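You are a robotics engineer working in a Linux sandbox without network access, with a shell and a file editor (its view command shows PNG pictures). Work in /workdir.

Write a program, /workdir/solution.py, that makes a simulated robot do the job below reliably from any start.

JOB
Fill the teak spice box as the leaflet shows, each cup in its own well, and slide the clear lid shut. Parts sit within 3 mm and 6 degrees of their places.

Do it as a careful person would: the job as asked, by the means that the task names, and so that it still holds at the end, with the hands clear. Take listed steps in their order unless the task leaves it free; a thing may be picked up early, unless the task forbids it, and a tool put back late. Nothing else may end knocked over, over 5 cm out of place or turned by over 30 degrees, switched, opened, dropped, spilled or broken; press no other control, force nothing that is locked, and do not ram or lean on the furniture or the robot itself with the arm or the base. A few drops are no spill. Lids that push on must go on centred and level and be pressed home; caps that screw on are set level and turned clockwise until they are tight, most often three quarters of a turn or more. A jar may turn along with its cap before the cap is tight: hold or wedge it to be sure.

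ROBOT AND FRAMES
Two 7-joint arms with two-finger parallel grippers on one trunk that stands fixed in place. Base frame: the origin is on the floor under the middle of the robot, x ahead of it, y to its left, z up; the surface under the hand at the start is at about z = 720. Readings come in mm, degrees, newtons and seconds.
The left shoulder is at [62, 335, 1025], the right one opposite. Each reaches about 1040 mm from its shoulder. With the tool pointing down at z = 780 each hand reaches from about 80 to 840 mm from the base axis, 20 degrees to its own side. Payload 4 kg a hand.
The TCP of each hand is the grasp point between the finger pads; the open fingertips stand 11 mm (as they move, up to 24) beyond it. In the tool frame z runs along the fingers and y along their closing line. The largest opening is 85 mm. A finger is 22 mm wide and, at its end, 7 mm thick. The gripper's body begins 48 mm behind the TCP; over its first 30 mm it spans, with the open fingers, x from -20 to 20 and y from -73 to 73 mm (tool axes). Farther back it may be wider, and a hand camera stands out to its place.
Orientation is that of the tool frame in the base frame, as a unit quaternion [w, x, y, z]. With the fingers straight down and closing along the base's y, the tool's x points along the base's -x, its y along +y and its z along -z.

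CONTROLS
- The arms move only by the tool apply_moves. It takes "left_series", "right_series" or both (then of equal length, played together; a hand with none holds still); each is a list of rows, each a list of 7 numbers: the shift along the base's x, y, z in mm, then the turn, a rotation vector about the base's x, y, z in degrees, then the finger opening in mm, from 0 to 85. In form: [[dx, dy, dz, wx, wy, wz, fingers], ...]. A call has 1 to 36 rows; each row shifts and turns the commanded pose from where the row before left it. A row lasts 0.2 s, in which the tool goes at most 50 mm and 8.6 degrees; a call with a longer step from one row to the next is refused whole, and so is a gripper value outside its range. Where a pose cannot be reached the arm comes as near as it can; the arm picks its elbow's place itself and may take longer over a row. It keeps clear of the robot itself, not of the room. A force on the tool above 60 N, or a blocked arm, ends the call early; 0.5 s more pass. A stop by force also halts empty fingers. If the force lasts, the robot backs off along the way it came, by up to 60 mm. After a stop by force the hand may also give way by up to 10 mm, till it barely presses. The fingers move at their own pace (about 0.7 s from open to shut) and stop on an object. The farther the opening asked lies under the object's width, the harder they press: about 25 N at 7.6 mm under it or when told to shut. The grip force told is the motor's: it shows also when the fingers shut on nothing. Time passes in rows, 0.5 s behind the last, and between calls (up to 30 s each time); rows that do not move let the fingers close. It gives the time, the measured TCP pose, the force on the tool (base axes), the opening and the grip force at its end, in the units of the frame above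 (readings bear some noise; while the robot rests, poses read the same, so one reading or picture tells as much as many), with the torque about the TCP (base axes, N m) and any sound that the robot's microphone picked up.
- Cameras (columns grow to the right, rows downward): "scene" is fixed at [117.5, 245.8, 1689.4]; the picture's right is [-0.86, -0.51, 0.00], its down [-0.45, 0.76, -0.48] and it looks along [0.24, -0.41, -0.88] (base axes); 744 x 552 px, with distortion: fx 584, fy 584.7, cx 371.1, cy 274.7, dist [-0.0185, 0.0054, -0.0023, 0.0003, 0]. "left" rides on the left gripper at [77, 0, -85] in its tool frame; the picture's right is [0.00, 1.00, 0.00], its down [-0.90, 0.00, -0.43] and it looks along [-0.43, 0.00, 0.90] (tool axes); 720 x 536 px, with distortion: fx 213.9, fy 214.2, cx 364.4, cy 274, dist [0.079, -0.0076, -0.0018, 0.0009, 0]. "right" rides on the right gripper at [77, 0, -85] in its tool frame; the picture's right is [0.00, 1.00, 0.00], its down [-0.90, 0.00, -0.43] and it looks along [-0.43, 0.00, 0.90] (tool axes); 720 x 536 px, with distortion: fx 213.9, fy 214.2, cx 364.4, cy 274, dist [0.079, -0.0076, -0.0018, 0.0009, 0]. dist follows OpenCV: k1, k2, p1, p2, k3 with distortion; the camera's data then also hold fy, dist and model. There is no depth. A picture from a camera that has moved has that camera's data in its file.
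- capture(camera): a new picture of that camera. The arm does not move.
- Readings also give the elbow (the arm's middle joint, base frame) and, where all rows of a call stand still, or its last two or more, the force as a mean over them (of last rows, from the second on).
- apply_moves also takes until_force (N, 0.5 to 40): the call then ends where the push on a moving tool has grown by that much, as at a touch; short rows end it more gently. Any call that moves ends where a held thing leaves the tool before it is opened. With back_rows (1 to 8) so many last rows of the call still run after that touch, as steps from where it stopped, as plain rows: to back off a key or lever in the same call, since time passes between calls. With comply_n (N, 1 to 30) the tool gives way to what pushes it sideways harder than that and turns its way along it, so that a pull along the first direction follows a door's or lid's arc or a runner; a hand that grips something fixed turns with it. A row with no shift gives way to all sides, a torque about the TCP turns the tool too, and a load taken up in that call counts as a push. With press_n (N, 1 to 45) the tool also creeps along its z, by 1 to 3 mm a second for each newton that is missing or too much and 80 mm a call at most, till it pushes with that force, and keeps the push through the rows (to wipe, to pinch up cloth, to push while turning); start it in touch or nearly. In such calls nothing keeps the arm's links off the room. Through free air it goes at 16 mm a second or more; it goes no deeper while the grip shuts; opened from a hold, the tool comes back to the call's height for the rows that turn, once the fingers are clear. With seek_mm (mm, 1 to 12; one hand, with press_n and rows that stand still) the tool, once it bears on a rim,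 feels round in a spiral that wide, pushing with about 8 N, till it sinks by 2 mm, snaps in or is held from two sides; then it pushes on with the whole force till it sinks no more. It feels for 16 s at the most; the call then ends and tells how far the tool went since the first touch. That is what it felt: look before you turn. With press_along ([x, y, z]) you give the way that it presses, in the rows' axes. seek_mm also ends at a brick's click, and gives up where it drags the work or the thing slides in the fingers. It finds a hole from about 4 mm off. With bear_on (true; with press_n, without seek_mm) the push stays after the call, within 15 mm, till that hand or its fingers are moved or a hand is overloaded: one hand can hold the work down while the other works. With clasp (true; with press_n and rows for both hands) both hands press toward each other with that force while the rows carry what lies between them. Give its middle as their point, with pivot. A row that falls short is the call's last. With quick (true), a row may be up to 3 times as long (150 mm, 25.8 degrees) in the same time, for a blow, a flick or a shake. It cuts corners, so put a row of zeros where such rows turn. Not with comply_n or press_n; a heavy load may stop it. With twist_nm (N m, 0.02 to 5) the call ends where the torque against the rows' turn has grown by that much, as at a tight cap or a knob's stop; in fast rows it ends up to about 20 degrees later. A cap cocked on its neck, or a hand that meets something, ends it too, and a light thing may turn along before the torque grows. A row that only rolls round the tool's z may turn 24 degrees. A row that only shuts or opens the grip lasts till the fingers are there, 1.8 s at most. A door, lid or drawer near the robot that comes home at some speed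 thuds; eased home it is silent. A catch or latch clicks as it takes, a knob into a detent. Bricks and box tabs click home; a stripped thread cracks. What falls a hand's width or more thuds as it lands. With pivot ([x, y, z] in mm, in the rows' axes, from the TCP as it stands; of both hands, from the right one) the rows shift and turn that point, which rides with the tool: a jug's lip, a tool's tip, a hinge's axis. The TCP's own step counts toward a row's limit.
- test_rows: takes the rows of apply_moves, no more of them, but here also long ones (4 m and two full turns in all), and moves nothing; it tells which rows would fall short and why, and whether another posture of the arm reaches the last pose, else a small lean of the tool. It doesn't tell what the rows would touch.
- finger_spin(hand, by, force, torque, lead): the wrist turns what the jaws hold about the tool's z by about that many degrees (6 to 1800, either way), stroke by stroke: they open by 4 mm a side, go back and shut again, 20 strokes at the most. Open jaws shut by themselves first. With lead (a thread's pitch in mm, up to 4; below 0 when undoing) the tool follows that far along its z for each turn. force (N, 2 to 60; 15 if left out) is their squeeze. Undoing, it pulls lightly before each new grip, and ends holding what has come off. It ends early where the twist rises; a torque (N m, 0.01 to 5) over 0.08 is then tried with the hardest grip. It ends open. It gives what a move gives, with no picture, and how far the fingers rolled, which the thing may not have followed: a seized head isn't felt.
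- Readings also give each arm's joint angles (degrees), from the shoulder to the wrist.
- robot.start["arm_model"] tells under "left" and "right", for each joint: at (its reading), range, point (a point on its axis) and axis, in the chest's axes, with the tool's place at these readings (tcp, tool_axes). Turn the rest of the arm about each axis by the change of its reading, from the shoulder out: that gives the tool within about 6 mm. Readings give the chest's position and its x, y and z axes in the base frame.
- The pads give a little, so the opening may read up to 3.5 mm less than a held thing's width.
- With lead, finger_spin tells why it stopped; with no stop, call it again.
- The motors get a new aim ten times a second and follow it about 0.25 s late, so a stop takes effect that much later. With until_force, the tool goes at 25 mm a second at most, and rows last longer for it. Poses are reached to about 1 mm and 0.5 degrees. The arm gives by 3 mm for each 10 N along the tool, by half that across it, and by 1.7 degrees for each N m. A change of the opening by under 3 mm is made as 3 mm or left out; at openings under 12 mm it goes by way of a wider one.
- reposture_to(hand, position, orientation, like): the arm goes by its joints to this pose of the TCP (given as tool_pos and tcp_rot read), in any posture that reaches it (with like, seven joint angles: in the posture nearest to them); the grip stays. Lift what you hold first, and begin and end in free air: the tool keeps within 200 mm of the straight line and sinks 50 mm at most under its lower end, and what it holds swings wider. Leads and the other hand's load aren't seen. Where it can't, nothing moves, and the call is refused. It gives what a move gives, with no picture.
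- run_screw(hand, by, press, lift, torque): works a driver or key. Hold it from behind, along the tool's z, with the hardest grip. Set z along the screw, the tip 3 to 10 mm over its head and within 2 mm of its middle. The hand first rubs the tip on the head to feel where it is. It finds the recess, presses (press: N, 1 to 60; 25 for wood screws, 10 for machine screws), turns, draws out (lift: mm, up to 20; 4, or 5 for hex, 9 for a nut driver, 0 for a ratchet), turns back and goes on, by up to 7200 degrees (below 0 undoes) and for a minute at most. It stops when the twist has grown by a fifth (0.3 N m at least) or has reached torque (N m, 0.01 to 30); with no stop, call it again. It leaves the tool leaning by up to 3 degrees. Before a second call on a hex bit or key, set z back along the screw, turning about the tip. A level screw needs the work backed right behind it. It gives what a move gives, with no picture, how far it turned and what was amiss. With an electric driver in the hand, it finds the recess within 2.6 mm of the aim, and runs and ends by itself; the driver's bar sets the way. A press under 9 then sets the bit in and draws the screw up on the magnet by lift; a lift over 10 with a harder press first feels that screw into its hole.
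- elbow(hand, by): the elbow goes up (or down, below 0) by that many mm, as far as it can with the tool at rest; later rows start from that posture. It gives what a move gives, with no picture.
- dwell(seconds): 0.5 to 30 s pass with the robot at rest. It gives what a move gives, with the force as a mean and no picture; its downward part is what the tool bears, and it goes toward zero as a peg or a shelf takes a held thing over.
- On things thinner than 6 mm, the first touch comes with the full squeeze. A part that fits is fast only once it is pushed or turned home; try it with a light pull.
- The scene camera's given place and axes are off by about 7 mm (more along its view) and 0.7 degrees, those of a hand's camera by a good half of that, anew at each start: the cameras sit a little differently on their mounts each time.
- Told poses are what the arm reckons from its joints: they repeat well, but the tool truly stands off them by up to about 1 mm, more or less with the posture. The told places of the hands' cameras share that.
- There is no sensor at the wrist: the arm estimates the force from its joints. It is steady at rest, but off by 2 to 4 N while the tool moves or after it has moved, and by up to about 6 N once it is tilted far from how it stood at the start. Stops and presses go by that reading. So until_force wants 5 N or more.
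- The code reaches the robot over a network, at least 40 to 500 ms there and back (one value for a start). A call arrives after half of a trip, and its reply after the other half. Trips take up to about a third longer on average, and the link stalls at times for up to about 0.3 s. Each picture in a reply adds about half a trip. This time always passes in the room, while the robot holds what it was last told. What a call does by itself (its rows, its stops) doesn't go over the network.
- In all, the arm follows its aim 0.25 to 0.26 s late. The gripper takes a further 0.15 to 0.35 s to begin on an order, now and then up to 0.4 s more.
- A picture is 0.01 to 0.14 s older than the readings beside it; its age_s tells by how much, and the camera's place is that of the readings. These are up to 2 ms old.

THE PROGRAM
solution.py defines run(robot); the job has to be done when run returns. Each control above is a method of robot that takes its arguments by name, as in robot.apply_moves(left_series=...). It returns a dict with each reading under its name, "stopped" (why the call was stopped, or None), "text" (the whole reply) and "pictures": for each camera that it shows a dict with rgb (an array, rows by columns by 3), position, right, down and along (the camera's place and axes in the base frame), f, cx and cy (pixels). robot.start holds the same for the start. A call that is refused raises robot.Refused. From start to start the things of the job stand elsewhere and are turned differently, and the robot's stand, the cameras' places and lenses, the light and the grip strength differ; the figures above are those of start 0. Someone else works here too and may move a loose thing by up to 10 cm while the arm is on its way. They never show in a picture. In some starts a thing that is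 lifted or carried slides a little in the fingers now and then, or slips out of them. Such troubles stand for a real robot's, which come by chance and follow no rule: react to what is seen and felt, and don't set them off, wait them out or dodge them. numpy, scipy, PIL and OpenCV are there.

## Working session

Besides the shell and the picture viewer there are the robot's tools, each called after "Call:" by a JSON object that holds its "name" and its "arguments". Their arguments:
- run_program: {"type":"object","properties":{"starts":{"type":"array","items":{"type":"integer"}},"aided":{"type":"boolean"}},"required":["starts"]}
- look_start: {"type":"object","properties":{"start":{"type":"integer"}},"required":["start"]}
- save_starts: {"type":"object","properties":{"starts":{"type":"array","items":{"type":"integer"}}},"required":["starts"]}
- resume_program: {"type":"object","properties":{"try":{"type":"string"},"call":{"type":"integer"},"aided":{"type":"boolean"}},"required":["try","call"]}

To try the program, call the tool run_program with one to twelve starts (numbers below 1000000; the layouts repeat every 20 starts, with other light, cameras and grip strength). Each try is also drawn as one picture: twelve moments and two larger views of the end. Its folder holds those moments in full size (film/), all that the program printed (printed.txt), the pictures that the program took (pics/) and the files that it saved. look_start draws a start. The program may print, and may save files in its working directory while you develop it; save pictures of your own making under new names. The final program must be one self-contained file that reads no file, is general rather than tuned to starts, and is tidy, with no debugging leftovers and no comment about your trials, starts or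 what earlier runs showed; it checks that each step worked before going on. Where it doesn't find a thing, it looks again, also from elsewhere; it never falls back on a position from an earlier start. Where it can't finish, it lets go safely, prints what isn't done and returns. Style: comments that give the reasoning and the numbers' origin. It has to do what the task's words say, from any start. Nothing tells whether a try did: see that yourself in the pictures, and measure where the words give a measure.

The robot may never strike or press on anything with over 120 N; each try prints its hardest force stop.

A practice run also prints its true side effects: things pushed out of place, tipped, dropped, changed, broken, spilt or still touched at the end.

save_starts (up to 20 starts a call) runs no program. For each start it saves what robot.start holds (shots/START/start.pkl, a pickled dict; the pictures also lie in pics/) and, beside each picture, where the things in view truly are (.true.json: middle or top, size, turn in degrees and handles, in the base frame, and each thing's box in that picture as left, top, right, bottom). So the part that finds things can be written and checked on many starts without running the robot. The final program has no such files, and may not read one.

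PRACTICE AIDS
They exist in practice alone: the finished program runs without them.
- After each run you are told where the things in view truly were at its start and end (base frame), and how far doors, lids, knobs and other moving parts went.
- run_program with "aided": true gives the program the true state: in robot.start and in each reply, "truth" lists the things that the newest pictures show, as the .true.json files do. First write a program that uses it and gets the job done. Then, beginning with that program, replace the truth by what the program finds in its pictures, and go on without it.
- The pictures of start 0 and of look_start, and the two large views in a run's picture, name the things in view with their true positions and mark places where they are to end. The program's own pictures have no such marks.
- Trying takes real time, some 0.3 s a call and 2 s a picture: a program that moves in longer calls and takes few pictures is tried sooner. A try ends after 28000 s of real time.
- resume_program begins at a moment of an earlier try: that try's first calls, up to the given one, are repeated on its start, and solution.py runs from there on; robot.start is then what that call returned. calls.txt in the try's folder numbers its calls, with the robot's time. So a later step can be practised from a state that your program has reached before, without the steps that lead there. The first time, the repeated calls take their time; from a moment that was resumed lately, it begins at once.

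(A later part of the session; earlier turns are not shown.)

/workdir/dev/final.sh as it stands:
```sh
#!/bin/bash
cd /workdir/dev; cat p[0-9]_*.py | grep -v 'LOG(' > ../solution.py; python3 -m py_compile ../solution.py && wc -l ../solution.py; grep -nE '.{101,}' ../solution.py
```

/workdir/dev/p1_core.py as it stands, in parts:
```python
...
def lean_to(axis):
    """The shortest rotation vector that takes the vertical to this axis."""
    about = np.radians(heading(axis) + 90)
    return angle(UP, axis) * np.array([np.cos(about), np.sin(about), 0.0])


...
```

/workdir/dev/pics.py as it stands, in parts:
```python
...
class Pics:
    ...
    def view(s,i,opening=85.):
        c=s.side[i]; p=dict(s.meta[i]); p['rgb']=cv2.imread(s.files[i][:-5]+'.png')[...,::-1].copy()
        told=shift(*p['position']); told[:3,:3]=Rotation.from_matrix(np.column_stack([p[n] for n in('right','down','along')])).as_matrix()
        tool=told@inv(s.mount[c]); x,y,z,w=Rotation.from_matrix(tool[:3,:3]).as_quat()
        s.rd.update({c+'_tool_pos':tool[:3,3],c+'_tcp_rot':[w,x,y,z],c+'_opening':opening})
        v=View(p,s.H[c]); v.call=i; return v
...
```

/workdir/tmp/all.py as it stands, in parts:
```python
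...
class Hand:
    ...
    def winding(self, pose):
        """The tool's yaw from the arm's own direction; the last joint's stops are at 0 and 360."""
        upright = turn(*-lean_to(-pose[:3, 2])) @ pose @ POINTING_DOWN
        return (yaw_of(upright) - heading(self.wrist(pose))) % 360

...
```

Call:
{"name": "run_program", "arguments": {"starts": [311,313,301,304,308,319], "aided": true}}

```text
start 311: the program ran to its end; ended at 1091 s after 470 calls; force stops 0; side effects: none; picture: runs/031_start311/film.png
truly, at the start (base frame, mm): teak spice box middle [470.0, -142.0, 759.0], turned 22.0 degrees; turmeric cup middle [298.0, 33.0, 738.0], turned 97.0 degrees; mustard cup middle [557.0, 211.0, 742.0], turned 67.0 degrees; chilli cup middle [408.0, 121.0, 747.0], turned -51.0 degrees; urad cup middle [588.0, 73.0, 738.0], turned -22.0 degrees; fennel cup middle [332.0, 150.0, 747.0], turned -52.0 degrees; lentil cup middle [390.0, 48.0, 747.0], turned -78.0 degrees; cumin cup middle [267.0, 227.0, 738.0], turned -149.0 degrees; coriander cup middle [401.0, 211.0, 747.0], turned 4.0 degrees; clear sliding lid middle [465.0, -438.0, 749.0], turned 34.0 degrees; spice box board middle [462.0, -170.0, 728.0], turned -84.0 degrees
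truly, at the end (base frame, mm): teak spice box middle [471.0, -142.0, 759.0], turned 22.0 degrees; turmeric cup middle [370.0, -149.0, 755.0], turned 104.0 degrees; mustard cup middle [429.0, -124.0, 755.0], turned 61.0 degrees; chilli cup middle [488.0, -101.0, 755.0], turned -60.0 degrees; urad cup middle [547.0, -77.0, 755.0], turned 1.0 degrees; fennel cup middle [393.0, -207.0, 755.0], turned 150.0 degrees; lentil cup middle [453.0, -184.0, 755.0], turned -116.0 degrees; cumin cup middle [512.0, -160.0, 755.0], turned 149.0 degrees; coriander cup middle [571.0, -136.0, 755.0], turned -13.0 degrees; clear sliding lid middle [465.0, -438.0, 749.0], turned 34.0 degrees; small teal t-shirt middle [560.0, -924.0, 755.0], its own corners (two of the hem, then the upper outer ends) [[486.0, -928.0, 722.0], [550.0, -917.0, 721.0], [622.0, -1008.0, 721.0], [495.0, -846.0, 721.0]], the middle of its top edge [652.0, -935.0, 722.0], 21% lying open
Setback: the cup is not where it was. Looking again.
Setback: TEST drop fennel. Looking again.
Setback: the right hand did not arrive: stopped in row 13 (right hand): the held thing left the tool; the commanded pose is now the measured one. Looking again.
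Setback: TEST drop coriander. Looking again.
Setback: the cup is not where it was. Looking again.
All eight cups are in their wells and the lid is shut.

start 313: the program ran to its end; ended at 708 s after 349 calls; force stops 0; side effects: none; picture: runs/031_start313/film.png
truly, at the start (base frame, mm): teak spice box middle [436.0, -179.0, 759.0], turned -169.0 degrees; turmeric cup middle [313.0, -18.0, 738.0], turned 18.0 degrees; mustard cup middle [554.0, 168.0, 747.0], turned -102.0 degrees; chilli cup middle [458.0, 66.0, 747.0], turned -90.0 degrees; urad cup middle [631.0, -31.0, 738.0], turned -91.0 degrees; fennel cup middle [376.0, 107.0, 747.0], turned 25.0 degrees; lentil cup middle [391.0, 13.0, 747.0], turned 135.0 degrees; cumin cup middle [590.0, 75.0, 742.0], turned 3.0 degrees; coriander cup middle [458.0, 141.0, 747.0], turned -90.0 degrees; clear sliding lid middle [414.0, -501.0, 749.0], turned 33.0 degrees; spice box board middle [457.0, -241.0, 728.0], turned -90.0 degrees; spice box leaflet middle [799.0, -311.0, 853.0], turned -101.0 degrees
truly, at the end (base frame, mm): teak spice box middle [436.0, -179.0, 759.0], turned -169.0 degrees; turmeric cup middle [537.0, -193.0, 755.0], turned 13.0 degrees; mustard cup middle [473.0, -205.0, 755.0], turned -135.0 degrees; chilli cup middle [411.0, -217.0, 755.0], turned -111.0 degrees; urad cup middle [348.0, -227.0, 755.0], turned -113.0 degrees; fennel cup middle [524.0, -130.0, 755.0], turned 21.0 degrees; lentil cup middle [462.0, -142.0, 755.0], turned 21.0 degrees; cumin cup middle [399.0, -154.0, 755.0], turned -37.0 degrees; coriander cup middle [337.0, -165.0, 755.0], turned 157.0 degrees; clear sliding lid middle [414.0, -501.0, 749.0], turned 33.0 degrees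; spice box board middle [457.0, -241.0, 728.0], turned -90.0 degrees
Setback: TEST drop lentil. Looking again.
Setback: TEST drop coriander. Looking again.
All eight cups are in their wells and the lid is shut.

start 301: the program ran to its end; ended at 758 s after 375 calls; force stops 0; side effects: none; picture: runs/031_start301/film.png
truly, at the start (base frame, mm): teak spice box middle [401.0, -222.0, 759.0], turned -178.0 degrees; turmeric cup middle [425.0, -84.0, 747.0], turned -116.0 degrees; mustard cup middle [528.0, 130.0, 747.0], turned -94.0 degrees; chilli cup middle [462.0, 145.0, 747.0], turned 4.0 degrees; urad cup middle [607.0, 91.0, 738.0], turned 142.0 degrees; fennel cup middle [515.0, 41.0, 747.0], turned -16.0 degrees; lentil cup middle [445.0, -14.0, 747.0], turned -94.0 degrees; cumin cup middle [367.0, 57.0, 747.0], turned -10.0 degrees; coriander cup middle [330.0, 133.0, 743.0], turned 115.0 degrees; clear sliding lid middle [476.0, -492.0, 746.0], turned 162.0 degrees; spice box board middle [427.0, -245.0, 728.0], turned -94.0 degrees; spice box leaflet middle [769.0, -187.0, 853.0], turned -95.0 degrees
truly, at the end (base frame, mm): teak spice box middle [401.0, -222.0, 759.0], turned -178.0 degrees; turmeric cup middle [499.0, -250.0, 755.0], turned 91.0 degrees; mustard cup middle [435.0, -253.0, 755.0], turned -122.0 degrees; chilli cup middle [370.0, -256.0, 755.0], turned -39.0 degrees; urad cup middle [306.0, -256.0, 755.0], turned 126.0 degrees; fennel cup middle [497.0, -187.0, 755.0], turned -30.0 degrees; lentil cup middle [433.0, -189.0, 755.0], turned -107.0 degrees; cumin cup middle [369.0, -190.0, 755.0], turned -23.0 degrees; coriander cup middle [305.0, -193.0, 755.0], turned 58.0 degrees; clear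 sliding lid middle [476.0, -492.0, 746.0], turned 162.0 degrees; spice box board middle [427.0, -245.0, 728.0], turned -94.0 degrees
Setback: TEST drop turmeric. Looking again.
Setback: the left hand did not arrive: stopped in row 5 (left hand): the held thing left the tool; the commanded pose is now the measured one. Looking again.
Setback: TEST drop urad. Looking again.
Setback: the left hand did not arrive: stopped in row 5 (left hand): the held thing left the tool; the commanded pose is now the measured one. Looking again.
All eight cups are in their wells and the lid is shut.

start 304: the program ran to its end; ended at 1112 s after 477 calls; force stops 0; side effects: none; picture: runs/031_start304/film.png
truly, at the start (base frame, mm): teak spice box middle [409.0, -286.0, 759.0], turned 173.0 degrees; turmeric cup middle [270.0, 15.0, 738.0], turned -35.0 degrees; mustard cup middle [544.0, 88.0, 747.0], turned 173.0 degrees; chilli cup middle [475.0, 7.0, 747.0], turned -138.0 degrees; urad cup middle [593.0, -131.0, 738.0], turned -70.0 degrees; fennel cup middle [375.0, -6.0, 747.0], turned 174.0 degrees; lentil cup middle [336.0, -97.0, 747.0], turned 171.0 degrees; cumin cup middle [567.0, 5.0, 743.0], turned -159.0 degrees; coriander cup middle [338.0, 86.0, 747.0], turned 20.0 degrees; clear sliding lid middle [331.0, -602.0, 747.0], turned -74.0 degrees; spice box board middle [424.0, -298.0, 728.0], turned -93.0 degrees; spice box leaflet middle [781.0, -195.0, 853.0], turned -80.0 degrees
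truly, at the end (base frame, mm): teak spice box middle [409.0, -286.0, 759.0], turned 173.0 degrees; turmeric cup middle [500.0, -330.0, 755.0], turned -57.0 degrees; mustard cup middle [438.0, -322.0, 755.0], turned 89.0 degrees; chilli cup middle [373.0, -314.0, 755.0], turned -56.0 degrees; urad cup middle [310.0, -306.0, 755.0], turned -93.0 degrees; fennel cup middle [509.0, -266.0, 755.0], turned 132.0 degrees; lentil cup middle [446.0, -258.0, 755.0], turned 179.0 degrees; cumin cup middle [382.0, -249.0, 755.0], turned -153.0 degrees; coriander cup middle [318.0, -241.0, 755.0], turned 13.0 degrees; clear sliding lid middle [331.0, -602.0, 747.0], turned -74.0 degrees; spice box board middle [424.0, -298.0, 728.0], turned -93.0 degrees
Setback: TEST drop chilli. Looking again.
Setback: TEST drop fennel. Looking again.
Setback: the cup is not where it was. Looking again.
All eight cups are in their wells and the lid is shut.

start 308: the program ran to its end; ended at 2275 s after 760 calls; force stops 0; side effects: spice turmeric on the floor; picture: runs/031_start308/film.png
truly, at the start (base frame, mm): teak spice box middle [402.0, -204.0, 759.0], turned -93.0 degrees; turmeric cup middle [354.0, -20.0, 747.0], turned -93.0 degrees; mustard cup middle [528.0, 121.0, 747.0], turned -22.0 degrees; chilli cup middle [354.0, 45.0, 747.0], turned -72.0 degrees; urad cup middle [597.0, -53.0, 738.0], turned 31.0 degrees; fennel cup middle [343.0, 156.0, 747.0], turned -87.0 degrees; lentil cup middle [257.0, -109.0, 738.0], turned 25.0 degrees; cumin cup middle [501.0, 48.0, 747.0], turned -93.0 degrees; coriander cup middle [438.0, 91.0, 747.0], turned 36.0 degrees; clear sliding lid middle [421.0, -531.0, 749.0], turned -93.0 degrees; spice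 box leaflet middle [737.0, -331.0, 853.0], turned -102.0 degrees; spice box board middle [414.0, -255.0, 728.0], turned -93.0 degrees
truly, at the end (base frame, mm): teak spice box middle [402.0, -204.0, 759.0], turned -93.0 degrees; mustard cup middle [528.0, 121.0, 747.0], turned -22.0 degrees; chilli cup middle [354.0, 45.0, 747.0], turned -72.0 degrees; urad cup middle [597.0, -53.0, 738.0], turned 31.0 degrees; fennel cup middle [343.0, 156.0, 747.0], turned -87.0 degrees; lentil cup middle [247.0, -110.0, 738.0], turned 26.0 degrees; cumin cup middle [501.0, 48.0, 747.0], turned -93.0 degrees; coriander cup middle [438.0, 91.0, 747.0], turned 36.0 degrees; clear sliding lid middle [421.0, -531.0, 749.0], turned -93.0 degrees; spice box board middle [414.0, -255.0, 728.0], turned -93.0 degrees; spice box leaflet middle [737.0, -331.0, 853.0], turned -102.0 degrees
Setback: TEST drop turmeric. Looking again.
Setback: the cup is not where it was. Looking again.
Setback: the turmeric is not to be seen. Looking again.
Setback: the turmeric is not to be seen. Looking again.
Setback: the cup is not where it was. Looking again.
Setback: the turmeric is not to be seen. Looking again.
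Setback: the turmeric is not to be seen. Looking again.
Setback: the cup is not where it was. Looking again.
Setback: the turmeric is not to be seen. Looking again.
Setback: the turmeric is not to be seen. Looking again.
Setback: the turmeric is not to be seen. Looking again.
Setback: the turmeric is not to be seen. Looking again.
Setback: the turmeric is not to be seen. Looking again.
Setback: the cup is not where it was. Looking again.
Setback: the turmeric is not to be seen. Looking again.
Setback: the turmeric is not to be seen. Looking again.
Setback: the cup is not where it was. Looking again.
Setback: the turmeric is not to be seen. Looking again.
Setback: the turmeric is not to be seen. Looking again.
Setback: the turmeric is not to be seen. Looking again.
Setback: the turmeric is not to be seen. Looking again.
Setback: the turmeric is not to be seen. Looking again.
Setback: a finger met something on its way down. Looking again.
Setback: the turmeric is not to be seen. Looking again.
Not done: the turmeric is not in its well; the mustard is not in its well; the chilli is not in its well; the urad is not in its well; the fennel is not in its well; the lentil is not in its well; the cumin is not in its well; the coriander is not in its well; the lid is not shut.

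start 319: the program ran to its end; ended at 738 s after 364 calls; force stops 0; side effects: none; picture: runs/031_start319/film.png
truly, at the start (base frame, mm): teak spice box middle [421.0, -153.0, 759.0], turned -97.0 degrees; turmeric cup middle [273.0, -10.0, 738.0], turned -147.0 degrees; mustard cup middle [588.0, 197.0, 743.0], turned -22.0 degrees; chilli cup middle [466.0, 198.0, 747.0], turned -105.0 degrees; urad cup middle [555.0, -175.0, 738.0], turned 71.0 degrees; fennel cup middle [373.0, 243.0, 743.0], turned -3.0 degrees; lentil cup middle [388.0, 41.0, 747.0], turned -132.0 degrees; cumin cup middle [546.0, 103.0, 747.0], turned -26.0 degrees; coriander cup middle [302.0, 137.0, 738.0], turned -96.0 degrees; clear sliding lid middle [386.0, -458.0, 749.0], turned -97.0 degrees; spice box board middle [417.0, -188.0, 728.0], turned -97.0 degrees; spice box leaflet middle [737.0, -198.0, 853.0], turned -103.0 degrees
truly, at the end (base frame, mm): teak spice box middle [421.0, -153.0, 759.0], turned -97.0 degrees; turmeric cup middle [465.0, -61.0, 755.0], turned -169.0 degrees; mustard cup middle [457.0, -126.0, 755.0], turned -56.0 degrees; chilli cup middle [449.0, -189.0, 755.0], turned -142.0 degrees; urad cup middle [443.0, -252.0, 755.0], turned 80.0 degrees; fennel cup middle [401.0, -54.0, 755.0], turned -53.0 degrees; lentil cup middle [393.0, -119.0, 755.0], turned -109.0 degrees; cumin cup middle [387.0, -182.0, 755.0], turned -59.0 degrees; coriander cup middle [380.0, -245.0, 755.0], turned -133.0 degrees; clear sliding lid middle [386.0, -458.0, 749.0], turned -97.0 degrees
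Setback: TEST drop mustard. Looking again.
Setback: TEST drop cumin. Looking again.
All eight cups are in their wells and the lid is shut.
```

```bash
cd /workdir; for r in 311 313 301 304 319 308; do echo == $r; grep -E "ends|second feel|relay|SETBACK" runs/031_start$r/log.txt | cut -c1-150 | head -16; done
```

```text
== 311
[54] SETBACK the cup is not where it was
[151] SETBACK TEST drop fennel
[178] ends (8.35 1.21)
[178] relay mustard right 13.48 59.50 [  8.2 -30.1   0. ] [-11.5  -1.8   1.3] [290. -20. 756.] [0. 0. 1.]
[190] second feel 5.81 [ 1.7 -0.1  0.4]
[271] SETBACK the right hand did not arrive: stopped in row 13 (right hand): the held thing left the tool; the commanded pose is now the measured one
[342] SETBACK TEST drop coriander
[367] ends (2.50 4.42)
[372] SETBACK the cup is not where it was
[401] ends (2.50 4.22)
[401] relay coriander right 14.56 61.00 [-16.3 -30.5   0. ] [-6.5  3.5  2.8] [470.   40.  764.6] [0. 0. 1.]
[413] second feel 8.20 [0.  0.2 0. ]
== 313
[129] SETBACK TEST drop lentil
[157] relay lentil right 6.04 59.50 [ 9. -0.  0.] [-0. -2.  6.] [390.  -20.  764.6] [0. 0. 1.]
[169] second feel 7.62 [ 0.1 -0.3  2.4]
[254] SETBACK TEST drop coriander
[280] relay coriander right 13.22 53.50 [-9. -0.  0.] [-5.  2.  6.] [310. -20. 756.] [0. 0. 1.]
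[291] second feel 5.94 [-1.6  1.4  0.9]
== 301
[40] SETBACK TEST drop turmeric
[68] ends (9.26 2.50)
[68] relay turmeric right 19.75 58.00 [ 0. 60.  0.] [11.3  0.  -8.5] [510.  -80.  764.6] [0. 0. 1.]
[78] second feel 18.20 [4.2 3.1 1.2]
[157] SETBACK the left hand did not arrive: stopped in row 5 (left hand): the held thing left the tool; the commanded pose is now the measured one
[216] SETBACK TEST drop urad
[287] SETBACK the left hand did not arrive: stopped in row 5 (left hand): the held thing left the tool; the commanded pose is now the measured one
== 304
[73] SETBACK TEST drop chilli
[103] ends (11.16 1.03)
[103] relay chilli right 23.74 58.00 [  0. -90.   0.] [-18.   0. -18.] [ 482.7 -132.7  750.6] [ 0.7 -0.7  0. ]
[114] second feel 7.22 [-0.8 -0.8  0.7]
[152] ends (16.24 1.40)
[152] relay chilli right 13.15 58.00 [  0. -30.   0.] [-11.5   0.   -0.7] [ 470.  -120.   764.6] [0. 0. 1.]
[164] second feel 5.96 [ 0.  -1.2  0.2]
[247] SETBACK TEST drop fennel
[274] ends (8.17 1.14)
[274] relay fennel right 57.04 40.00 [ 0. 90.  0.] [ 18.  -0. -18.] [ 502.7 -132.7  750.6] [ 0.7 -0.7  0. ]
[278] SETBACK the cup is not where it was
[309] ends (8.28 1.50)
[309] relay fennel right 62.85 40.00 [ -0. -90.   0.] [-18.   0. -18.] [ 522.7 -132.7  750.6] [ 0.7 -0.7  0. ]
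[320] second feel 7.53 [ 0.1 -1.   1.3]
[352] ends (5.60 1.39)
[352] relay fennel right 13.97 58.00 [ 0. 45.  0.] [ 9.2  0.  -4.3] [ 490.  -120.   764.6] [0. 0. 1.]
== 319
[64] SETBACK TEST drop mustard
[193] SETBACK TEST drop cumin
[222] relay cumin left 59.62 52.00 [  0. 135.   0.] [  9.2   0.  -31.7] [602.7 -27.3 742. ] [0.7 0.7 0. ]
[236] second feel 7.23 [ 2.7 -3.  -2.7]
[272] relay cumin left 17.24 61.00 [-16.3 -30.5   0. ] [-6.5  3.5  2.8] [590. -40. 756.] [0. 0. 1.]
[288] second feel 8.40 [-0.5 -0.5  0.1]
== 308
[42] SETBACK TEST drop turmeric
[71] ends (2.90 2.50)
[71] relay turmeric right 19.57 58.00 [ 0. 75.  0.] [ 12.6   0.  -13.1] [442.7  12.7 750.6] [0.7 0.7 0. ]
[75] SETBACK the cup is not where it was
[104] SETBACK the turmeric is not to be seen
[133] SETBACK the turmeric is not to be seen
[164] ends (2.50 2.94)
[164] relay turmeric right 23.70 58.00 [ 0. 90.  0.] [ 18.   0. -18.] [442.7  12.7 750.6] [0.7 0.7 0. ]
[167] SETBACK the cup is not where it was
[195] SETBACK the turmeric is not to be seen
[223] SETBACK the turmeric is not to be seen
[256] ends (2.88 2.50)
[256] relay turmeric right 19.59 58.00 [ 0. 75.  0.] [ 12.6   0.  -13.1] [442.7  12.7 750.6] [0.7 0.7 0. ]
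[260] SETBACK the cup is not where it was
[292] SETBACK the turmeric is not to be seen
[321] SETBACK the turmeric is not to be seen
```

```bash
cd /workdir/dev; ./final.sh; python3 -m pyflakes ../solution.py 2>&1 | head; grep -n "LOG\|TEST\|open(" ../solution.py
```

```text
1823 ../solution.py
python3.13: No module named pyflakes
```

Call:
{"name": "run_program", "arguments": {"starts": [218,219,220,221,222,223,224]}}

```text
start 218: the program ran to its end; ended at 366 s after 201 calls; force stops 0; side effects: none; picture: runs/032_start218/film.png
truly, at the start (base frame, mm): teak spice box middle [470.0, -95.0, 759.0], turned 178.0 degrees; turmeric cup middle [379.0, 65.0, 747.0], turned -116.0 degrees; mustard cup middle [551.0, 296.0, 745.0], turned -171.0 degrees; chilli cup middle [392.0, 258.0, 747.0], turned -155.0 degrees; urad cup middle [604.0, 63.0, 743.0], turned 2.0 degrees; fennel cup middle [327.0, 144.0, 738.0], turned 125.0 degrees; lentil cup middle [475.0, 99.0, 747.0], turned -83.0 degrees; cumin cup middle [532.0, 223.0, 747.0], turned 75.0 degrees; coriander cup middle [456.0, 248.0, 747.0], turned -83.0 degrees; clear sliding lid middle [601.0, -360.0, 747.0], turned -15.0 degrees; spice box board middle [503.0, -131.0, 728.0], turned -83.0 degrees
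truly, at the end (base frame, mm): teak spice box middle [470.0, -95.0, 759.0], turned 178.0 degrees; turmeric cup middle [565.0, -130.0, 755.0], turned -133.0 degrees; mustard cup middle [501.0, -129.0, 755.0], turned 127.0 degrees; chilli cup middle [438.0, -127.0, 755.0], turned 159.0 degrees; urad cup middle [373.0, -124.0, 755.0], turned -59.0 degrees; fennel cup middle [568.0, -67.0, 755.0], turned 123.0 degrees; lentil cup middle [503.0, -64.0, 755.0], turned -100.0 degrees; cumin cup middle [439.0, -62.0, 755.0], turned 28.0 degrees; coriander cup middle [376.0, -61.0, 755.0], turned -130.0 degrees; clear sliding lid middle [466.0, -96.0, 789.0], turned -2.0 degrees; small teal t-shirt middle [617.0, -884.0, 755.0], its own corners (two of the hem, then the upper outer ends) [[543.0, -888.0, 722.0], [607.0, -877.0, 721.0], [681.0, -965.0, 721.0], [550.0, -806.0, 721.0]], the middle of its top edge [709.0, -893.0, 722.0], 21% lying open
All eight cups are in their wells and the lid is shut.

start 219: the program ran to its end; ended at 342 s after 205 calls; force stops 0; side effects: none; picture: runs/032_start219/film.png
truly, at the start (base frame, mm): teak spice box middle [421.0, -153.0, 759.0], turned -97.0 degrees; turmeric cup middle [273.0, -10.0, 738.0], turned -147.0 degrees; mustard cup middle [588.0, 197.0, 743.0], turned -22.0 degrees; chilli cup middle [466.0, 198.0, 747.0], turned -105.0 degrees; urad cup middle [555.0, -175.0, 738.0], turned 71.0 degrees; fennel cup middle [373.0, 243.0, 743.0], turned -3.0 degrees; lentil cup middle [388.0, 41.0, 747.0], turned -132.0 degrees; cumin cup middle [546.0, 103.0, 747.0], turned -26.0 degrees; coriander cup middle [302.0, 137.0, 738.0], turned -96.0 degrees; clear sliding lid middle [386.0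, -458.0, 749.0], turned -97.0 degrees; spice box board middle [417.0, -188.0, 728.0], turned -97.0 degrees; spice box leaflet middle [737.0, -198.0, 853.0], turned -103.0 degrees
truly, at the end (base frame, mm): teak spice box middle [421.0, -153.0, 759.0], turned -97.0 degrees; turmeric cup middle [465.0, -61.0, 755.0], turned -169.0 degrees; mustard cup middle [456.0, -125.0, 755.0], turned -59.0 degrees; chilli cup middle [450.0, -189.0, 755.0], turned -127.0 degrees; urad cup middle [442.0, -253.0, 755.0], turned 81.0 degrees; fennel cup middle [400.0, -54.0, 755.0], turned -54.0 degrees; lentil cup middle [393.0, -118.0, 755.0], turned -109.0 degrees; cumin cup middle [386.0, -181.0, 755.0], turned -47.0 degrees; coriander cup middle [379.0, -246.0, 755.0], turned -116.0 degrees; clear sliding lid middle [421.0, -158.0, 789.0], turned -97.0 degrees; small teal t-shirt middle [351.0, -946.0, 755.0], its own corners (two of the hem, then the upper outer ends) [[278.0, -933.0, 722.0], [343.0, -937.0, 721.0], [394.0, -1041.0, 721.0], [304.0, -855.0, 721.0]], the middle of its top edge [439.0, -976.0, 722.0], 21% lying open
All eight cups are in their wells and the lid is shut.

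start 220: the program ran to its end; ended at 545 s after 284 calls; force stops 0; side effects: none; picture: runs/032_start220/film.png
truly, at the start (base frame, mm): teak spice box middle [398.0, -269.0, 759.0], turned -96.0 degrees; turmeric cup middle [265.0, -192.0, 738.0], turned -154.0 degrees; mustard cup middle [364.0, 64.0, 747.0], turned 5.0 degrees; chilli cup middle [425.0, 2.0, 747.0], turned -96.0 degrees; urad cup middle [580.0, -120.0, 738.0], turned 60.0 degrees; fennel cup middle [289.0, 91.0, 738.0], turned -129.0 degrees; lentil cup middle [270.0, -32.0, 738.0], turned -105.0 degrees; cumin cup middle [496.0, -5.0, 747.0], turned -96.0 degrees; coriander cup middle [456.0, 94.0, 747.0], turned -149.0 degrees; clear sliding lid middle [405.0, -573.0, 749.0], turned 27.0 degrees; spice box leaflet middle [729.0, -337.0, 853.0], turned -104.0 degrees; spice box board middle [395.0, -304.0, 728.0], turned -96.0 degrees
truly, at the end (base frame, mm): teak spice box middle [398.0, -269.0, 759.0], turned -96.0 degrees; turmeric cup middle [439.0, -177.0, 755.0], turned -160.0 degrees; mustard cup middle [434.0, -241.0, 755.0], turned -1.0 degrees; chilli cup middle [427.0, -304.0, 755.0], turned -116.0 degrees; urad cup middle [421.0, -367.0, 755.0], turned 54.0 degrees; fennel cup middle [376.0, -169.0, 755.0], turned -167.0 degrees; lentil cup middle [370.0, -233.0, 755.0], turned -141.0 degrees; cumin cup middle [364.0, -298.0, 755.0], turned -116.0 degrees; coriander cup middle [357.0, -361.0, 755.0], turned -134.0 degrees; clear sliding lid middle [398.0, -273.0, 789.0], turned 84.0 degrees; spice box board middle [395.0, -303.0, 728.0], turned -96.0 degrees; spice box leaflet middle [729.0, -337.0, 853.0], turned -104.0 degrees
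Setback: the right hand did not arrive: stopped in row 11 (right hand): the held thing left the tool; the commanded pose is now the measured one. Looking again.
Setback: the right hand did not arrive: stopped in row 14 (right hand): the held thing left the tool; the commanded pose is now the measured one. Looking again.
All eight cups are in their wells and the lid is shut.

start 221: the program ran to its end; ended at 781 s after 368 calls; force stops 0; side effects: none; picture: runs/032_start221/film.png
truly, at the start (base frame, mm): teak spice box middle [401.0, -222.0, 759.0], turned -178.0 degrees; turmeric cup middle [425.0, -84.0, 747.0], turned -116.0 degrees; mustard cup middle [528.0, 130.0, 747.0], turned -94.0 degrees; chilli cup middle [462.0, 145.0, 747.0], turned 4.0 degrees; urad cup middle [607.0, 91.0, 738.0], turned 142.0 degrees; fennel cup middle [515.0, 41.0, 747.0], turned -16.0 degrees; lentil cup middle [445.0, -14.0, 747.0], turned -94.0 degrees; cumin cup middle [367.0, 57.0, 747.0], turned -10.0 degrees; coriander cup middle [330.0, 133.0, 743.0], turned 115.0 degrees; clear sliding lid middle [476.0, -492.0, 746.0], turned 162.0 degrees; spice box board middle [427.0, -245.0, 728.0], turned -94.0 degrees; spice box leaflet middle [769.0, -187.0, 853.0], turned -95.0 degrees
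truly, at the end (base frame, mm): teak spice box middle [404.0, -220.0, 759.0], turned -176.0 degrees; turmeric cup middle [502.0, -245.0, 755.0], turned -134.0 degrees; mustard cup middle [438.0, -249.0, 755.0], turned -127.0 degrees; chilli cup middle [375.0, -254.0, 755.0], turned -44.0 degrees; urad cup middle [311.0, -259.0, 755.0], turned 101.0 degrees; fennel cup middle [497.0, -181.0, 755.0], turned -28.0 degrees; lentil cup middle [434.0, -187.0, 755.0], turned -116.0 degrees; cumin cup middle [369.0, -190.0, 755.0], turned -9.0 degrees; coriander cup middle [306.0, -195.0, 755.0], turned 64.0 degrees; clear sliding lid middle [400.0, -221.0, 789.0], turned 4.0 degrees; spice box board middle [426.0, -245.0, 728.0], turned -94.0 degrees
Setback: the cup is not where it was. Looking again.
Setback: the left hand did not arrive: stopped in row 4 (left hand): the held thing left the tool; the commanded pose is now the measured one. Looking again.
Setback: the left hand did not arrive: stopped in row 5 (left hand): the held thing left the tool; the commanded pose is now the measured one. Looking again.
All eight cups are in their wells and the lid is shut.

start 222: the program ran to its end; ended at 702 s after 344 calls; force stops 0; side effects: none; picture: runs/032_start222/film.png
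truly, at the start (base frame, mm): teak spice box middle [474.0, -170.0, 759.0], turned -85.0 degrees; turmeric cup middle [318.0, -146.0, 738.0], turned 134.0 degrees; mustard cup middle [475.0, 184.0, 747.0], turned -79.0 degrees; chilli cup middle [462.0, 92.0, 747.0], turned 153.0 degrees; urad cup middle [623.0, -107.0, 738.0], turned -19.0 degrees; fennel cup middle [310.0, 201.0, 742.0], turned -32.0 degrees; lentil cup middle [344.0, -63.0, 744.0], turned -84.0 degrees; cumin cup middle [572.0, 118.0, 744.0], turned 49.0 degrees; coriander cup middle [388.0, 61.0, 747.0], turned 178.0 degrees; clear sliding lid middle [584.0, -499.0, 747.0], turned -110.0 degrees; spice box board middle [477.0, -205.0, 728.0], turned -85.0 degrees; spice box leaflet middle [809.0, -161.0, 853.0], turned -86.0 degrees
truly, at the end (base frame, mm): teak spice box middle [474.0, -170.0, 759.0], turned -85.0 degrees; turmeric cup middle [498.0, -71.0, 755.0], turned 138.0 degrees; mustard cup middle [503.0, -136.0, 755.0], turned -88.0 degrees; chilli cup middle [509.0, -199.0, 755.0], turned 160.0 degrees; urad cup middle [514.0, -264.0, 755.0], turned -27.0 degrees; fennel cup middle [286.0, -181.0, 742.0], turned -178.0 degrees; lentil cup middle [344.0, -63.0, 744.0], turned -84.0 degrees; cumin cup middle [573.0, 118.0, 744.0], turned 49.0 degrees; coriander cup middle [388.0, 61.0, 747.0], turned 178.0 degrees; clear sliding lid middle [584.0, -499.0, 747.0], turned -110.0 degrees; spice box board middle [477.0, -205.0, 728.0], turned -85.0 degrees
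Setback: the right hand did not arrive: stopped in row 4 (right hand): the held thing left the tool; the commanded pose is now the measured one. Looking again.
Setback: the right hand did not arrive: stopped in row 5 (right hand): the held thing left the tool; the commanded pose is now the measured one. Looking again.
Setback: the right hand did not arrive: stopped in row 19 (right hand): the held thing left the tool; the commanded pose is now the measured one. Looking again.
Setback: the left hand has no free way. Looking again.
Setback: the left hand fell short. Looking again.
Setback: the left hand fell short. Looking again.
Setback: the left hand fell short. Looking again.
Setback: the left hand fell short. Looking again.
Setback: the left hand fell short. Looking again.
Setback: the left hand fell short. Looking again.
Setback: the left hand fell short. Looking again.
Setback: the left hand fell short. Looking again.
Setback: the left hand fell short. Looking again.
Setback: the left hand fell short. Looking again.
Setback: the left hand fell short. Looking again.
Setback: the left hand fell short. Looking again.
Setback: the left hand fell short. Looking again.
Setback: the left hand fell short. Looking again.
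Setback: the left hand fell short. Looking again.
Setback: the left hand fell short. Looking again.
Setback: the left hand fell short. Looking again.
Setback: the left hand fell short. Looking again.
Setback: the left hand fell short. Looking again.
The hand could not be cleared away: the left hand fell short.
Not done: the fennel is not in its well; the lentil is not in its well; the cumin is not in its well; the coriander is not in its well; the lid is not shut.

start 223: the program ran to its end; ended at 462 s after 259 calls; force stops 0; side effects: none; picture: runs/032_start223/film.png
truly, at the start (base frame, mm): teak spice box middle [451.0, -159.0, 759.0], turned -85.0 degrees; turmeric cup middle [395.0, 50.0, 747.0], turned 62.0 degrees; mustard cup middle [508.0, 230.0, 745.0], turned -74.0 degrees; chilli cup middle [501.0, 110.0, 747.0], turned -27.0 degrees; urad cup middle [608.0, -17.0, 738.0], turned 142.0 degrees; fennel cup middle [374.0, 195.0, 747.0], turned -103.0 degrees; lentil cup middle [283.0, -60.0, 738.0], turned -177.0 degrees; cumin cup middle [268.0, 201.0, 738.0], turned 162.0 degrees; coriander cup middle [428.0, 134.0, 747.0], turned 2.0 degrees; clear sliding lid middle [543.0, -459.0, 748.0], turned -42.0 degrees; spice box board middle [454.0, -194.0, 728.0], turned -85.0 degrees; spice box leaflet middle [790.0, -31.0, 853.0], turned -87.0 degrees
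truly, at the end (base frame, mm): teak spice box middle [448.0, -159.0, 759.0], turned -87.0 degrees; turmeric cup middle [475.0, -61.0, 755.0], turned 50.0 degrees; mustard cup middle [477.0, -126.0, 755.0], turned -110.0 degrees; chilli cup middle [482.0, -189.0, 755.0], turned -38.0 degrees; urad cup middle [486.0, -253.0, 755.0], turned 165.0 degrees; fennel cup middle [410.0, -65.0, 755.0], turned -130.0 degrees; lentil cup middle [413.0, -129.0, 755.0], turned -144.0 degrees; cumin cup middle [419.0, -194.0, 755.0], turned 120.0 degrees; coriander cup middle [421.0, -257.0, 755.0], turned -129.0 degrees; clear sliding lid middle [448.0, -163.0, 789.0], turned -87.0 degrees
Setback: the cup is not where it was. Looking again.
All eight cups are in their wells and the lid is shut.

start 224: the program ran to its end; ended at 513 s after 273 calls; force stops 0; side effects: none; picture: runs/032_start224/film.png
truly, at the start (base frame, mm): teak spice box middle [409.0, -286.0, 759.0], turned 173.0 degrees; turmeric cup middle [270.0, 15.0, 738.0], turned -35.0 degrees; mustard cup middle [544.0, 88.0, 747.0], turned 173.0 degrees; chilli cup middle [475.0, 7.0, 747.0], turned -138.0 degrees; urad cup middle [593.0, -131.0, 738.0], turned -70.0 degrees; fennel cup middle [375.0, -6.0, 747.0], turned 174.0 degrees; lentil cup middle [336.0, -97.0, 747.0], turned 171.0 degrees; cumin cup middle [567.0, 5.0, 743.0], turned -159.0 degrees; coriander cup middle [338.0, 86.0, 747.0], turned 20.0 degrees; clear sliding lid middle [331.0, -602.0, 747.0], turned -74.0 degrees; spice box board middle [424.0, -298.0, 728.0], turned -93.0 degrees; spice box leaflet middle [781.0, -195.0, 853.0], turned -80.0 degrees
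truly, at the end (base frame, mm): teak spice box middle [412.0, -286.0, 759.0], turned 172.0 degrees; turmeric cup middle [502.0, -333.0, 755.0], turned -51.0 degrees; mustard cup middle [438.0, -323.0, 755.0], turned 124.0 degrees; chilli cup middle [375.0, -313.0, 755.0], turned -128.0 degrees; urad cup middle [312.0, -304.0, 755.0], turned -95.0 degrees; fennel cup middle [512.0, -269.0, 755.0], turned 153.0 degrees; lentil cup middle [448.0, -259.0, 755.0], turned 180.0 degrees; cumin cup middle [384.0, -251.0, 755.0], turned -148.0 degrees; coriander cup middle [321.0, -240.0, 755.0], turned 6.0 degrees; clear sliding lid middle [407.0, -285.0, 789.0], turned 172.0 degrees; spice box board middle [424.0, -298.0, 728.0], turned -93.0 degrees
Setback: the box does not turn freely. Looking again.
All eight cups are in their wells and the lid is shut.
```

View /workdir/runs/032_start222/film.png

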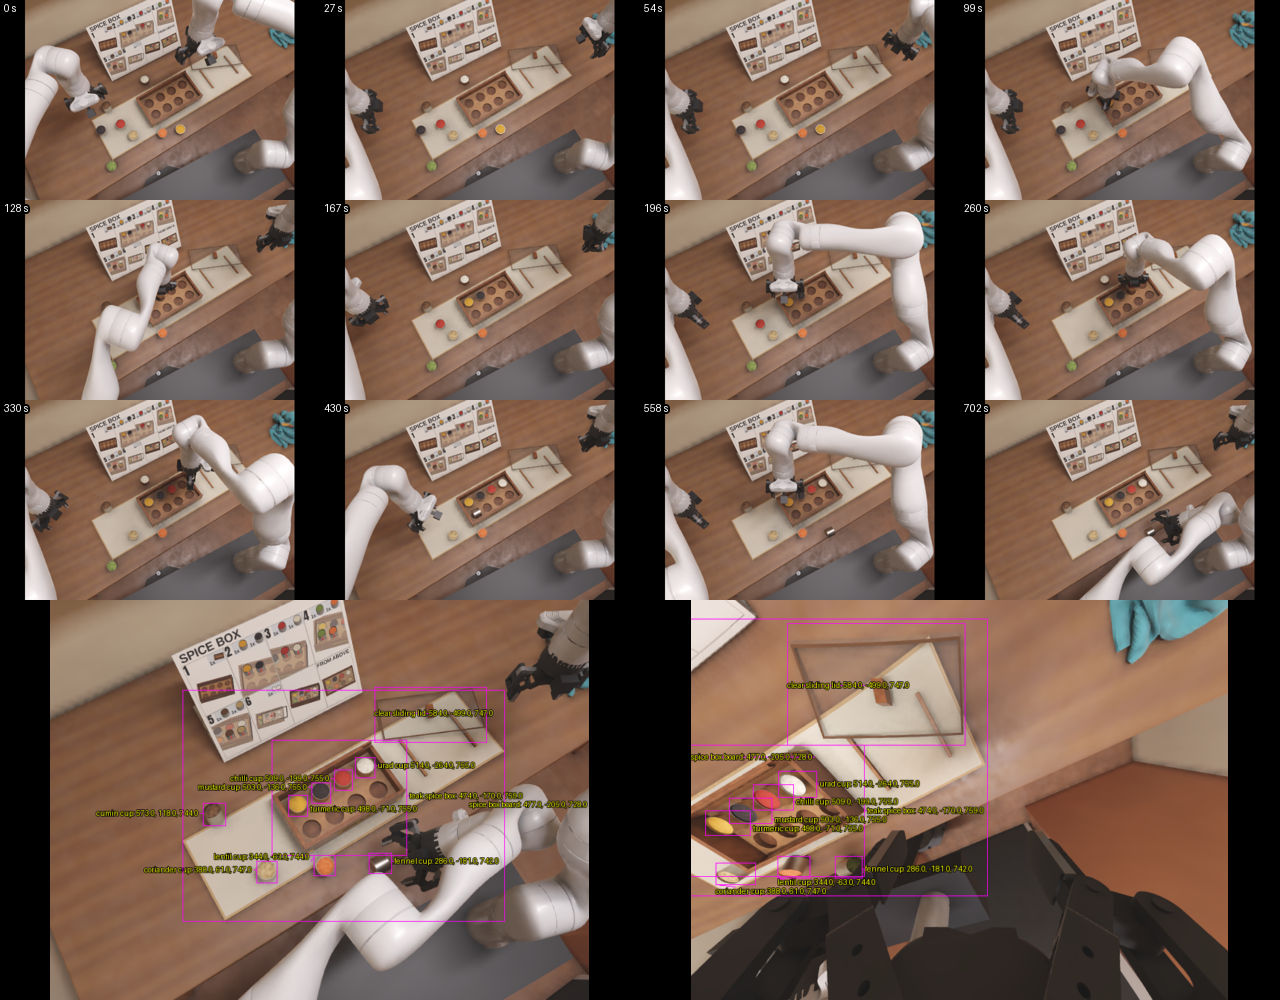

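Call:
{"name": "save_starts", "arguments": {"starts": [222,224]}}

```text
shots/222: start.pkl, pics/000_scene.true.json, pics/000_right.true.json, pics/000_left.true.json
shots/224: start.pkl, pics/000_scene.true.json, pics/000_right.true.json, pics/000_left.true.json
```

```bash
cd /workdir/dev; python3 - <<'EOF'
from pics import *
P=Pics('032_start222'); print([g[0] for g in P.surveys])
L=open(P.d+'/calls.txt').read().split('\n'); C=[k for k,l in enumerate(L) if 'capture' in l]
for i in P.ids[-18:]:
    v=P.view(i); print(i,L[C[P.ids.index(i)]],P.side[i],v.tool[:3,3].round(),lean_to(-v.tool[:3,2]).round(),round(v.hand.winding(v.tool)))
print(L[C[-1]:C[-1]+40])
EOF
```

```text
[7, 104, 171, 235, 280]
251 215 455.0 s capture right [ 479. -230.  931.] [-10.  -1.   0.] 73
254 218 460.3 s capture right [ 430. -340.  951.] [ -0. -10.   0.] 180
256 220 463.6 s capture right [ 450. -450.  960.] [ 9. -4.  0.] 267
258 222 468.8 s capture right [ 430. -540.  980.] [-9. -3.  0.] 135
261 224 502.4 s capture right [438. -80. 883.] [ 0. 11.  0.] 154
263 226 504.3 s capture right [443. -83. 826.] [ 3. 12.  0.] 156
280 242 533.8 s capture left [439. -40. 930.] [ -3. -10.   0.] 213
282 244 537.5 s capture left [469.  60. 950.] [-10.   1.   0.] 114
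285 247 543.6 s capture left [440. 161. 980.] [  1. -10.   0.] 214
287 249 547.9 s capture left [ 500.  221. 1000.] [10.  3.  0.] 305
291 253 558.0 s capture right [470. -50. 950.] [4. 9. 0.] 305
295 256 564.4 s capture right [ 439. -190.  951.] [ 7. -7.  0.] 203
297 258 568.3 s capture right [ 499. -290.  931.] [-7. -7.  0.] 125
300 261 573.5 s capture right [ 450. -400.  950.] [ 6. -7.  0.] 236
302 263 576.8 s capture right [ 470. -510.  960.] [9. 3. 0.] 315
305 266 582.9 s capture right [ 450. -600.  980.] [-4. -9.  0.] 191
310 270 622.4 s capture left [ 285. -190.  858.] [ 30. -13.   0.] 171
312 272 624.3 s capture left [ 269. -190.  809.] [ 30. -13.   0.] 174
['272 624.3 s capture', '273 625.6 s apply_moves', '274 628.5 s apply_moves', '275 630.6 s apply_moves', '276 632.3 s apply_moves', '277 633.4 s apply_moves', '278 634.4 s apply_moves', '279 635.5 s apply_moves', '280 637.8 s apply_moves', '281 639.1 s apply_moves', '282 640.5 s apply_moves', '283 642.4 s apply_moves', '284 643.7 s apply_moves', '285 645.6 s apply_moves', '286 646.8 s apply_moves', '287 647.7 s apply_moves', '288 648.6 s apply_moves', '289 649.9 s apply_moves', '290 650.9 s apply_moves', '291 651.8 s apply_moves', '292 652.9 s apply_moves', '293 653.8 s apply_moves', '294 654.8 s apply_moves', '295 656.1 s apply_moves', '296 657.0 s apply_moves', '297 657.9 s apply_moves', '298 659.2 s apply_moves', '299 660.2 s apply_moves', '300 661.1 s apply_moves', '301 662.0 s apply_moves', '302 662.9 s apply_moves', '303 663.9 s apply_moves', '304 664.8 s apply_moves', '305 665.7 s apply_moves', '306 666.6 s apply_moves', '307 667.6 s apply_moves', '308 668.5 s apply_moves', '309 669.4 s apply_moves', '310 670.3 s apply_moves', '311 671.2 s apply_moves']
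```

```bash
cd /workdir; cat > solution.py <<'EOF'
def run(robot):
    print(robot.start["text"][:1500])
    for name, row in (("up", [0,0,45,0,0,0,60]), ("ahead", [45,0,0,0,0,0,60]), ("left", [0,45,0,0,0,0,60]), ("upright", [0,0,0,-20,8,0,60]), ("both", [20,20,45,-12,5,0,60])):
        r = robot.test_rows(left_series=[row]); print(name, r["text"][:500], [k for k in r if k not in robot.start])
EOF
```

```text
(no output)
```

Call:
{"name": "resume_program", "arguments": {"try": "032_start222", "call": 288}}

```text
start 222: the program ran to its end; ended at 650 s after 5 calls; force stops 0; side effects: none; picture: runs/034_start222/film.png
truly, at the start (base frame, mm): teak spice box middle [474.0, -170.0, 759.0], turned -85.0 degrees; turmeric cup middle [318.0, -146.0, 738.0], turned 134.0 degrees; mustard cup middle [475.0, 184.0, 747.0], turned -79.0 degrees; chilli cup middle [462.0, 92.0, 747.0], turned 153.0 degrees; urad cup middle [623.0, -107.0, 738.0], turned -19.0 degrees; fennel cup middle [310.0, 201.0, 742.0], turned -32.0 degrees; lentil cup middle [344.0, -63.0, 744.0], turned -84.0 degrees; cumin cup middle [572.0, 118.0, 744.0], turned 49.0 degrees; coriander cup middle [388.0, 61.0, 747.0], turned 178.0 degrees; clear sliding lid middle [584.0, -499.0, 747.0], turned -110.0 degrees; spice box board middle [477.0, -205.0, 728.0], turned -85.0 degrees; spice box leaflet middle [809.0, -161.0, 853.0], turned -86.0 degrees
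truly, at the end (base frame, mm): teak spice box middle [474.0, -170.0, 759.0], turned -85.0 degrees; turmeric cup middle [498.0, -71.0, 755.0], turned 138.0 degrees; mustard cup middle [503.0, -136.0, 755.0], turned -88.0 degrees; chilli cup middle [509.0, -199.0, 755.0], turned 160.0 degrees; urad cup middle [514.0, -264.0, 755.0], turned -27.0 degrees; fennel cup middle [286.0, -181.0, 742.0], turned -178.0 degrees; lentil cup middle [344.0, -63.0, 744.0], turned -84.0 degrees; cumin cup middle [573.0, 118.0, 744.0], turned 49.0 degrees; coriander cup middle [388.0, 61.0, 747.0], turned 178.0 degrees; clear sliding lid middle [584.0, -499.0, 747.0], turned -110.0 degrees; spice box board middle [477.0, -205.0, 728.0], turned -85.0 degrees
time_s: 648.6
left_tool_pos: [261.5, -191.5, 855.9]
left_tcp_rot: [-0.27, 0.713, -0.64, -0.095]
left_ft_force: [1.3, -0.8, -2.5]
left_mean force: [1.43, -0.74, -2.54]
left_moment: [-0.07, -0.02, 0.24]
left_opening: 63.2
left_grasp_force: 0.1
left_joint angles: [75.4, 67.5, -11.8, 36.7, 27.7, 105.5, 1.5]
left_elbow: [163.0, -44.0, 1187.0]
right_tool_pos: [420.1, -580.3, 999.6]
right_tcp_rot: [-0.001, 0.98, -0.197, 0.001]
right_ft_force: [0.3, 0.1, 1.0]
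right_mean force: [0.28, 0.02, 0.93]
right_moment: [-0.02, 0.06, 0.1]
right_opening: 85.1
right_grasp_force: 0.1
right_joint angles: [-13.4, 21.2, 30.6, 91.6, -11.5, 70.3, 23.5]
right_elbow: [208.9, -372.1, 1416.0]
left joints allow a turn about the tool's z of: [180.0, -190.0]
chest position: [-0.1, -0.0, 1024.8]
chest axes: [[1.0, 0.0, 0.0], [0.0, 1.0, 0.0], [0.0, 0.0, 1.0]]
up left hand would fall short: row 1 (row 1: the arm would meet the other arm; short by 45.0 mm and 0.0 degrees; no clear posture reaches the last pose from here; it does with the tool turned by [-14.0, -1.0, -4.0] degrees about the base axes) ['left hand would fall short']
ahead every row is in reach ['every row is in reach']
left every row is in reach ['every row is in reach']
upright every row is in reach ['every row is in reach']
both every row is in reach ['every row is in reach']
```

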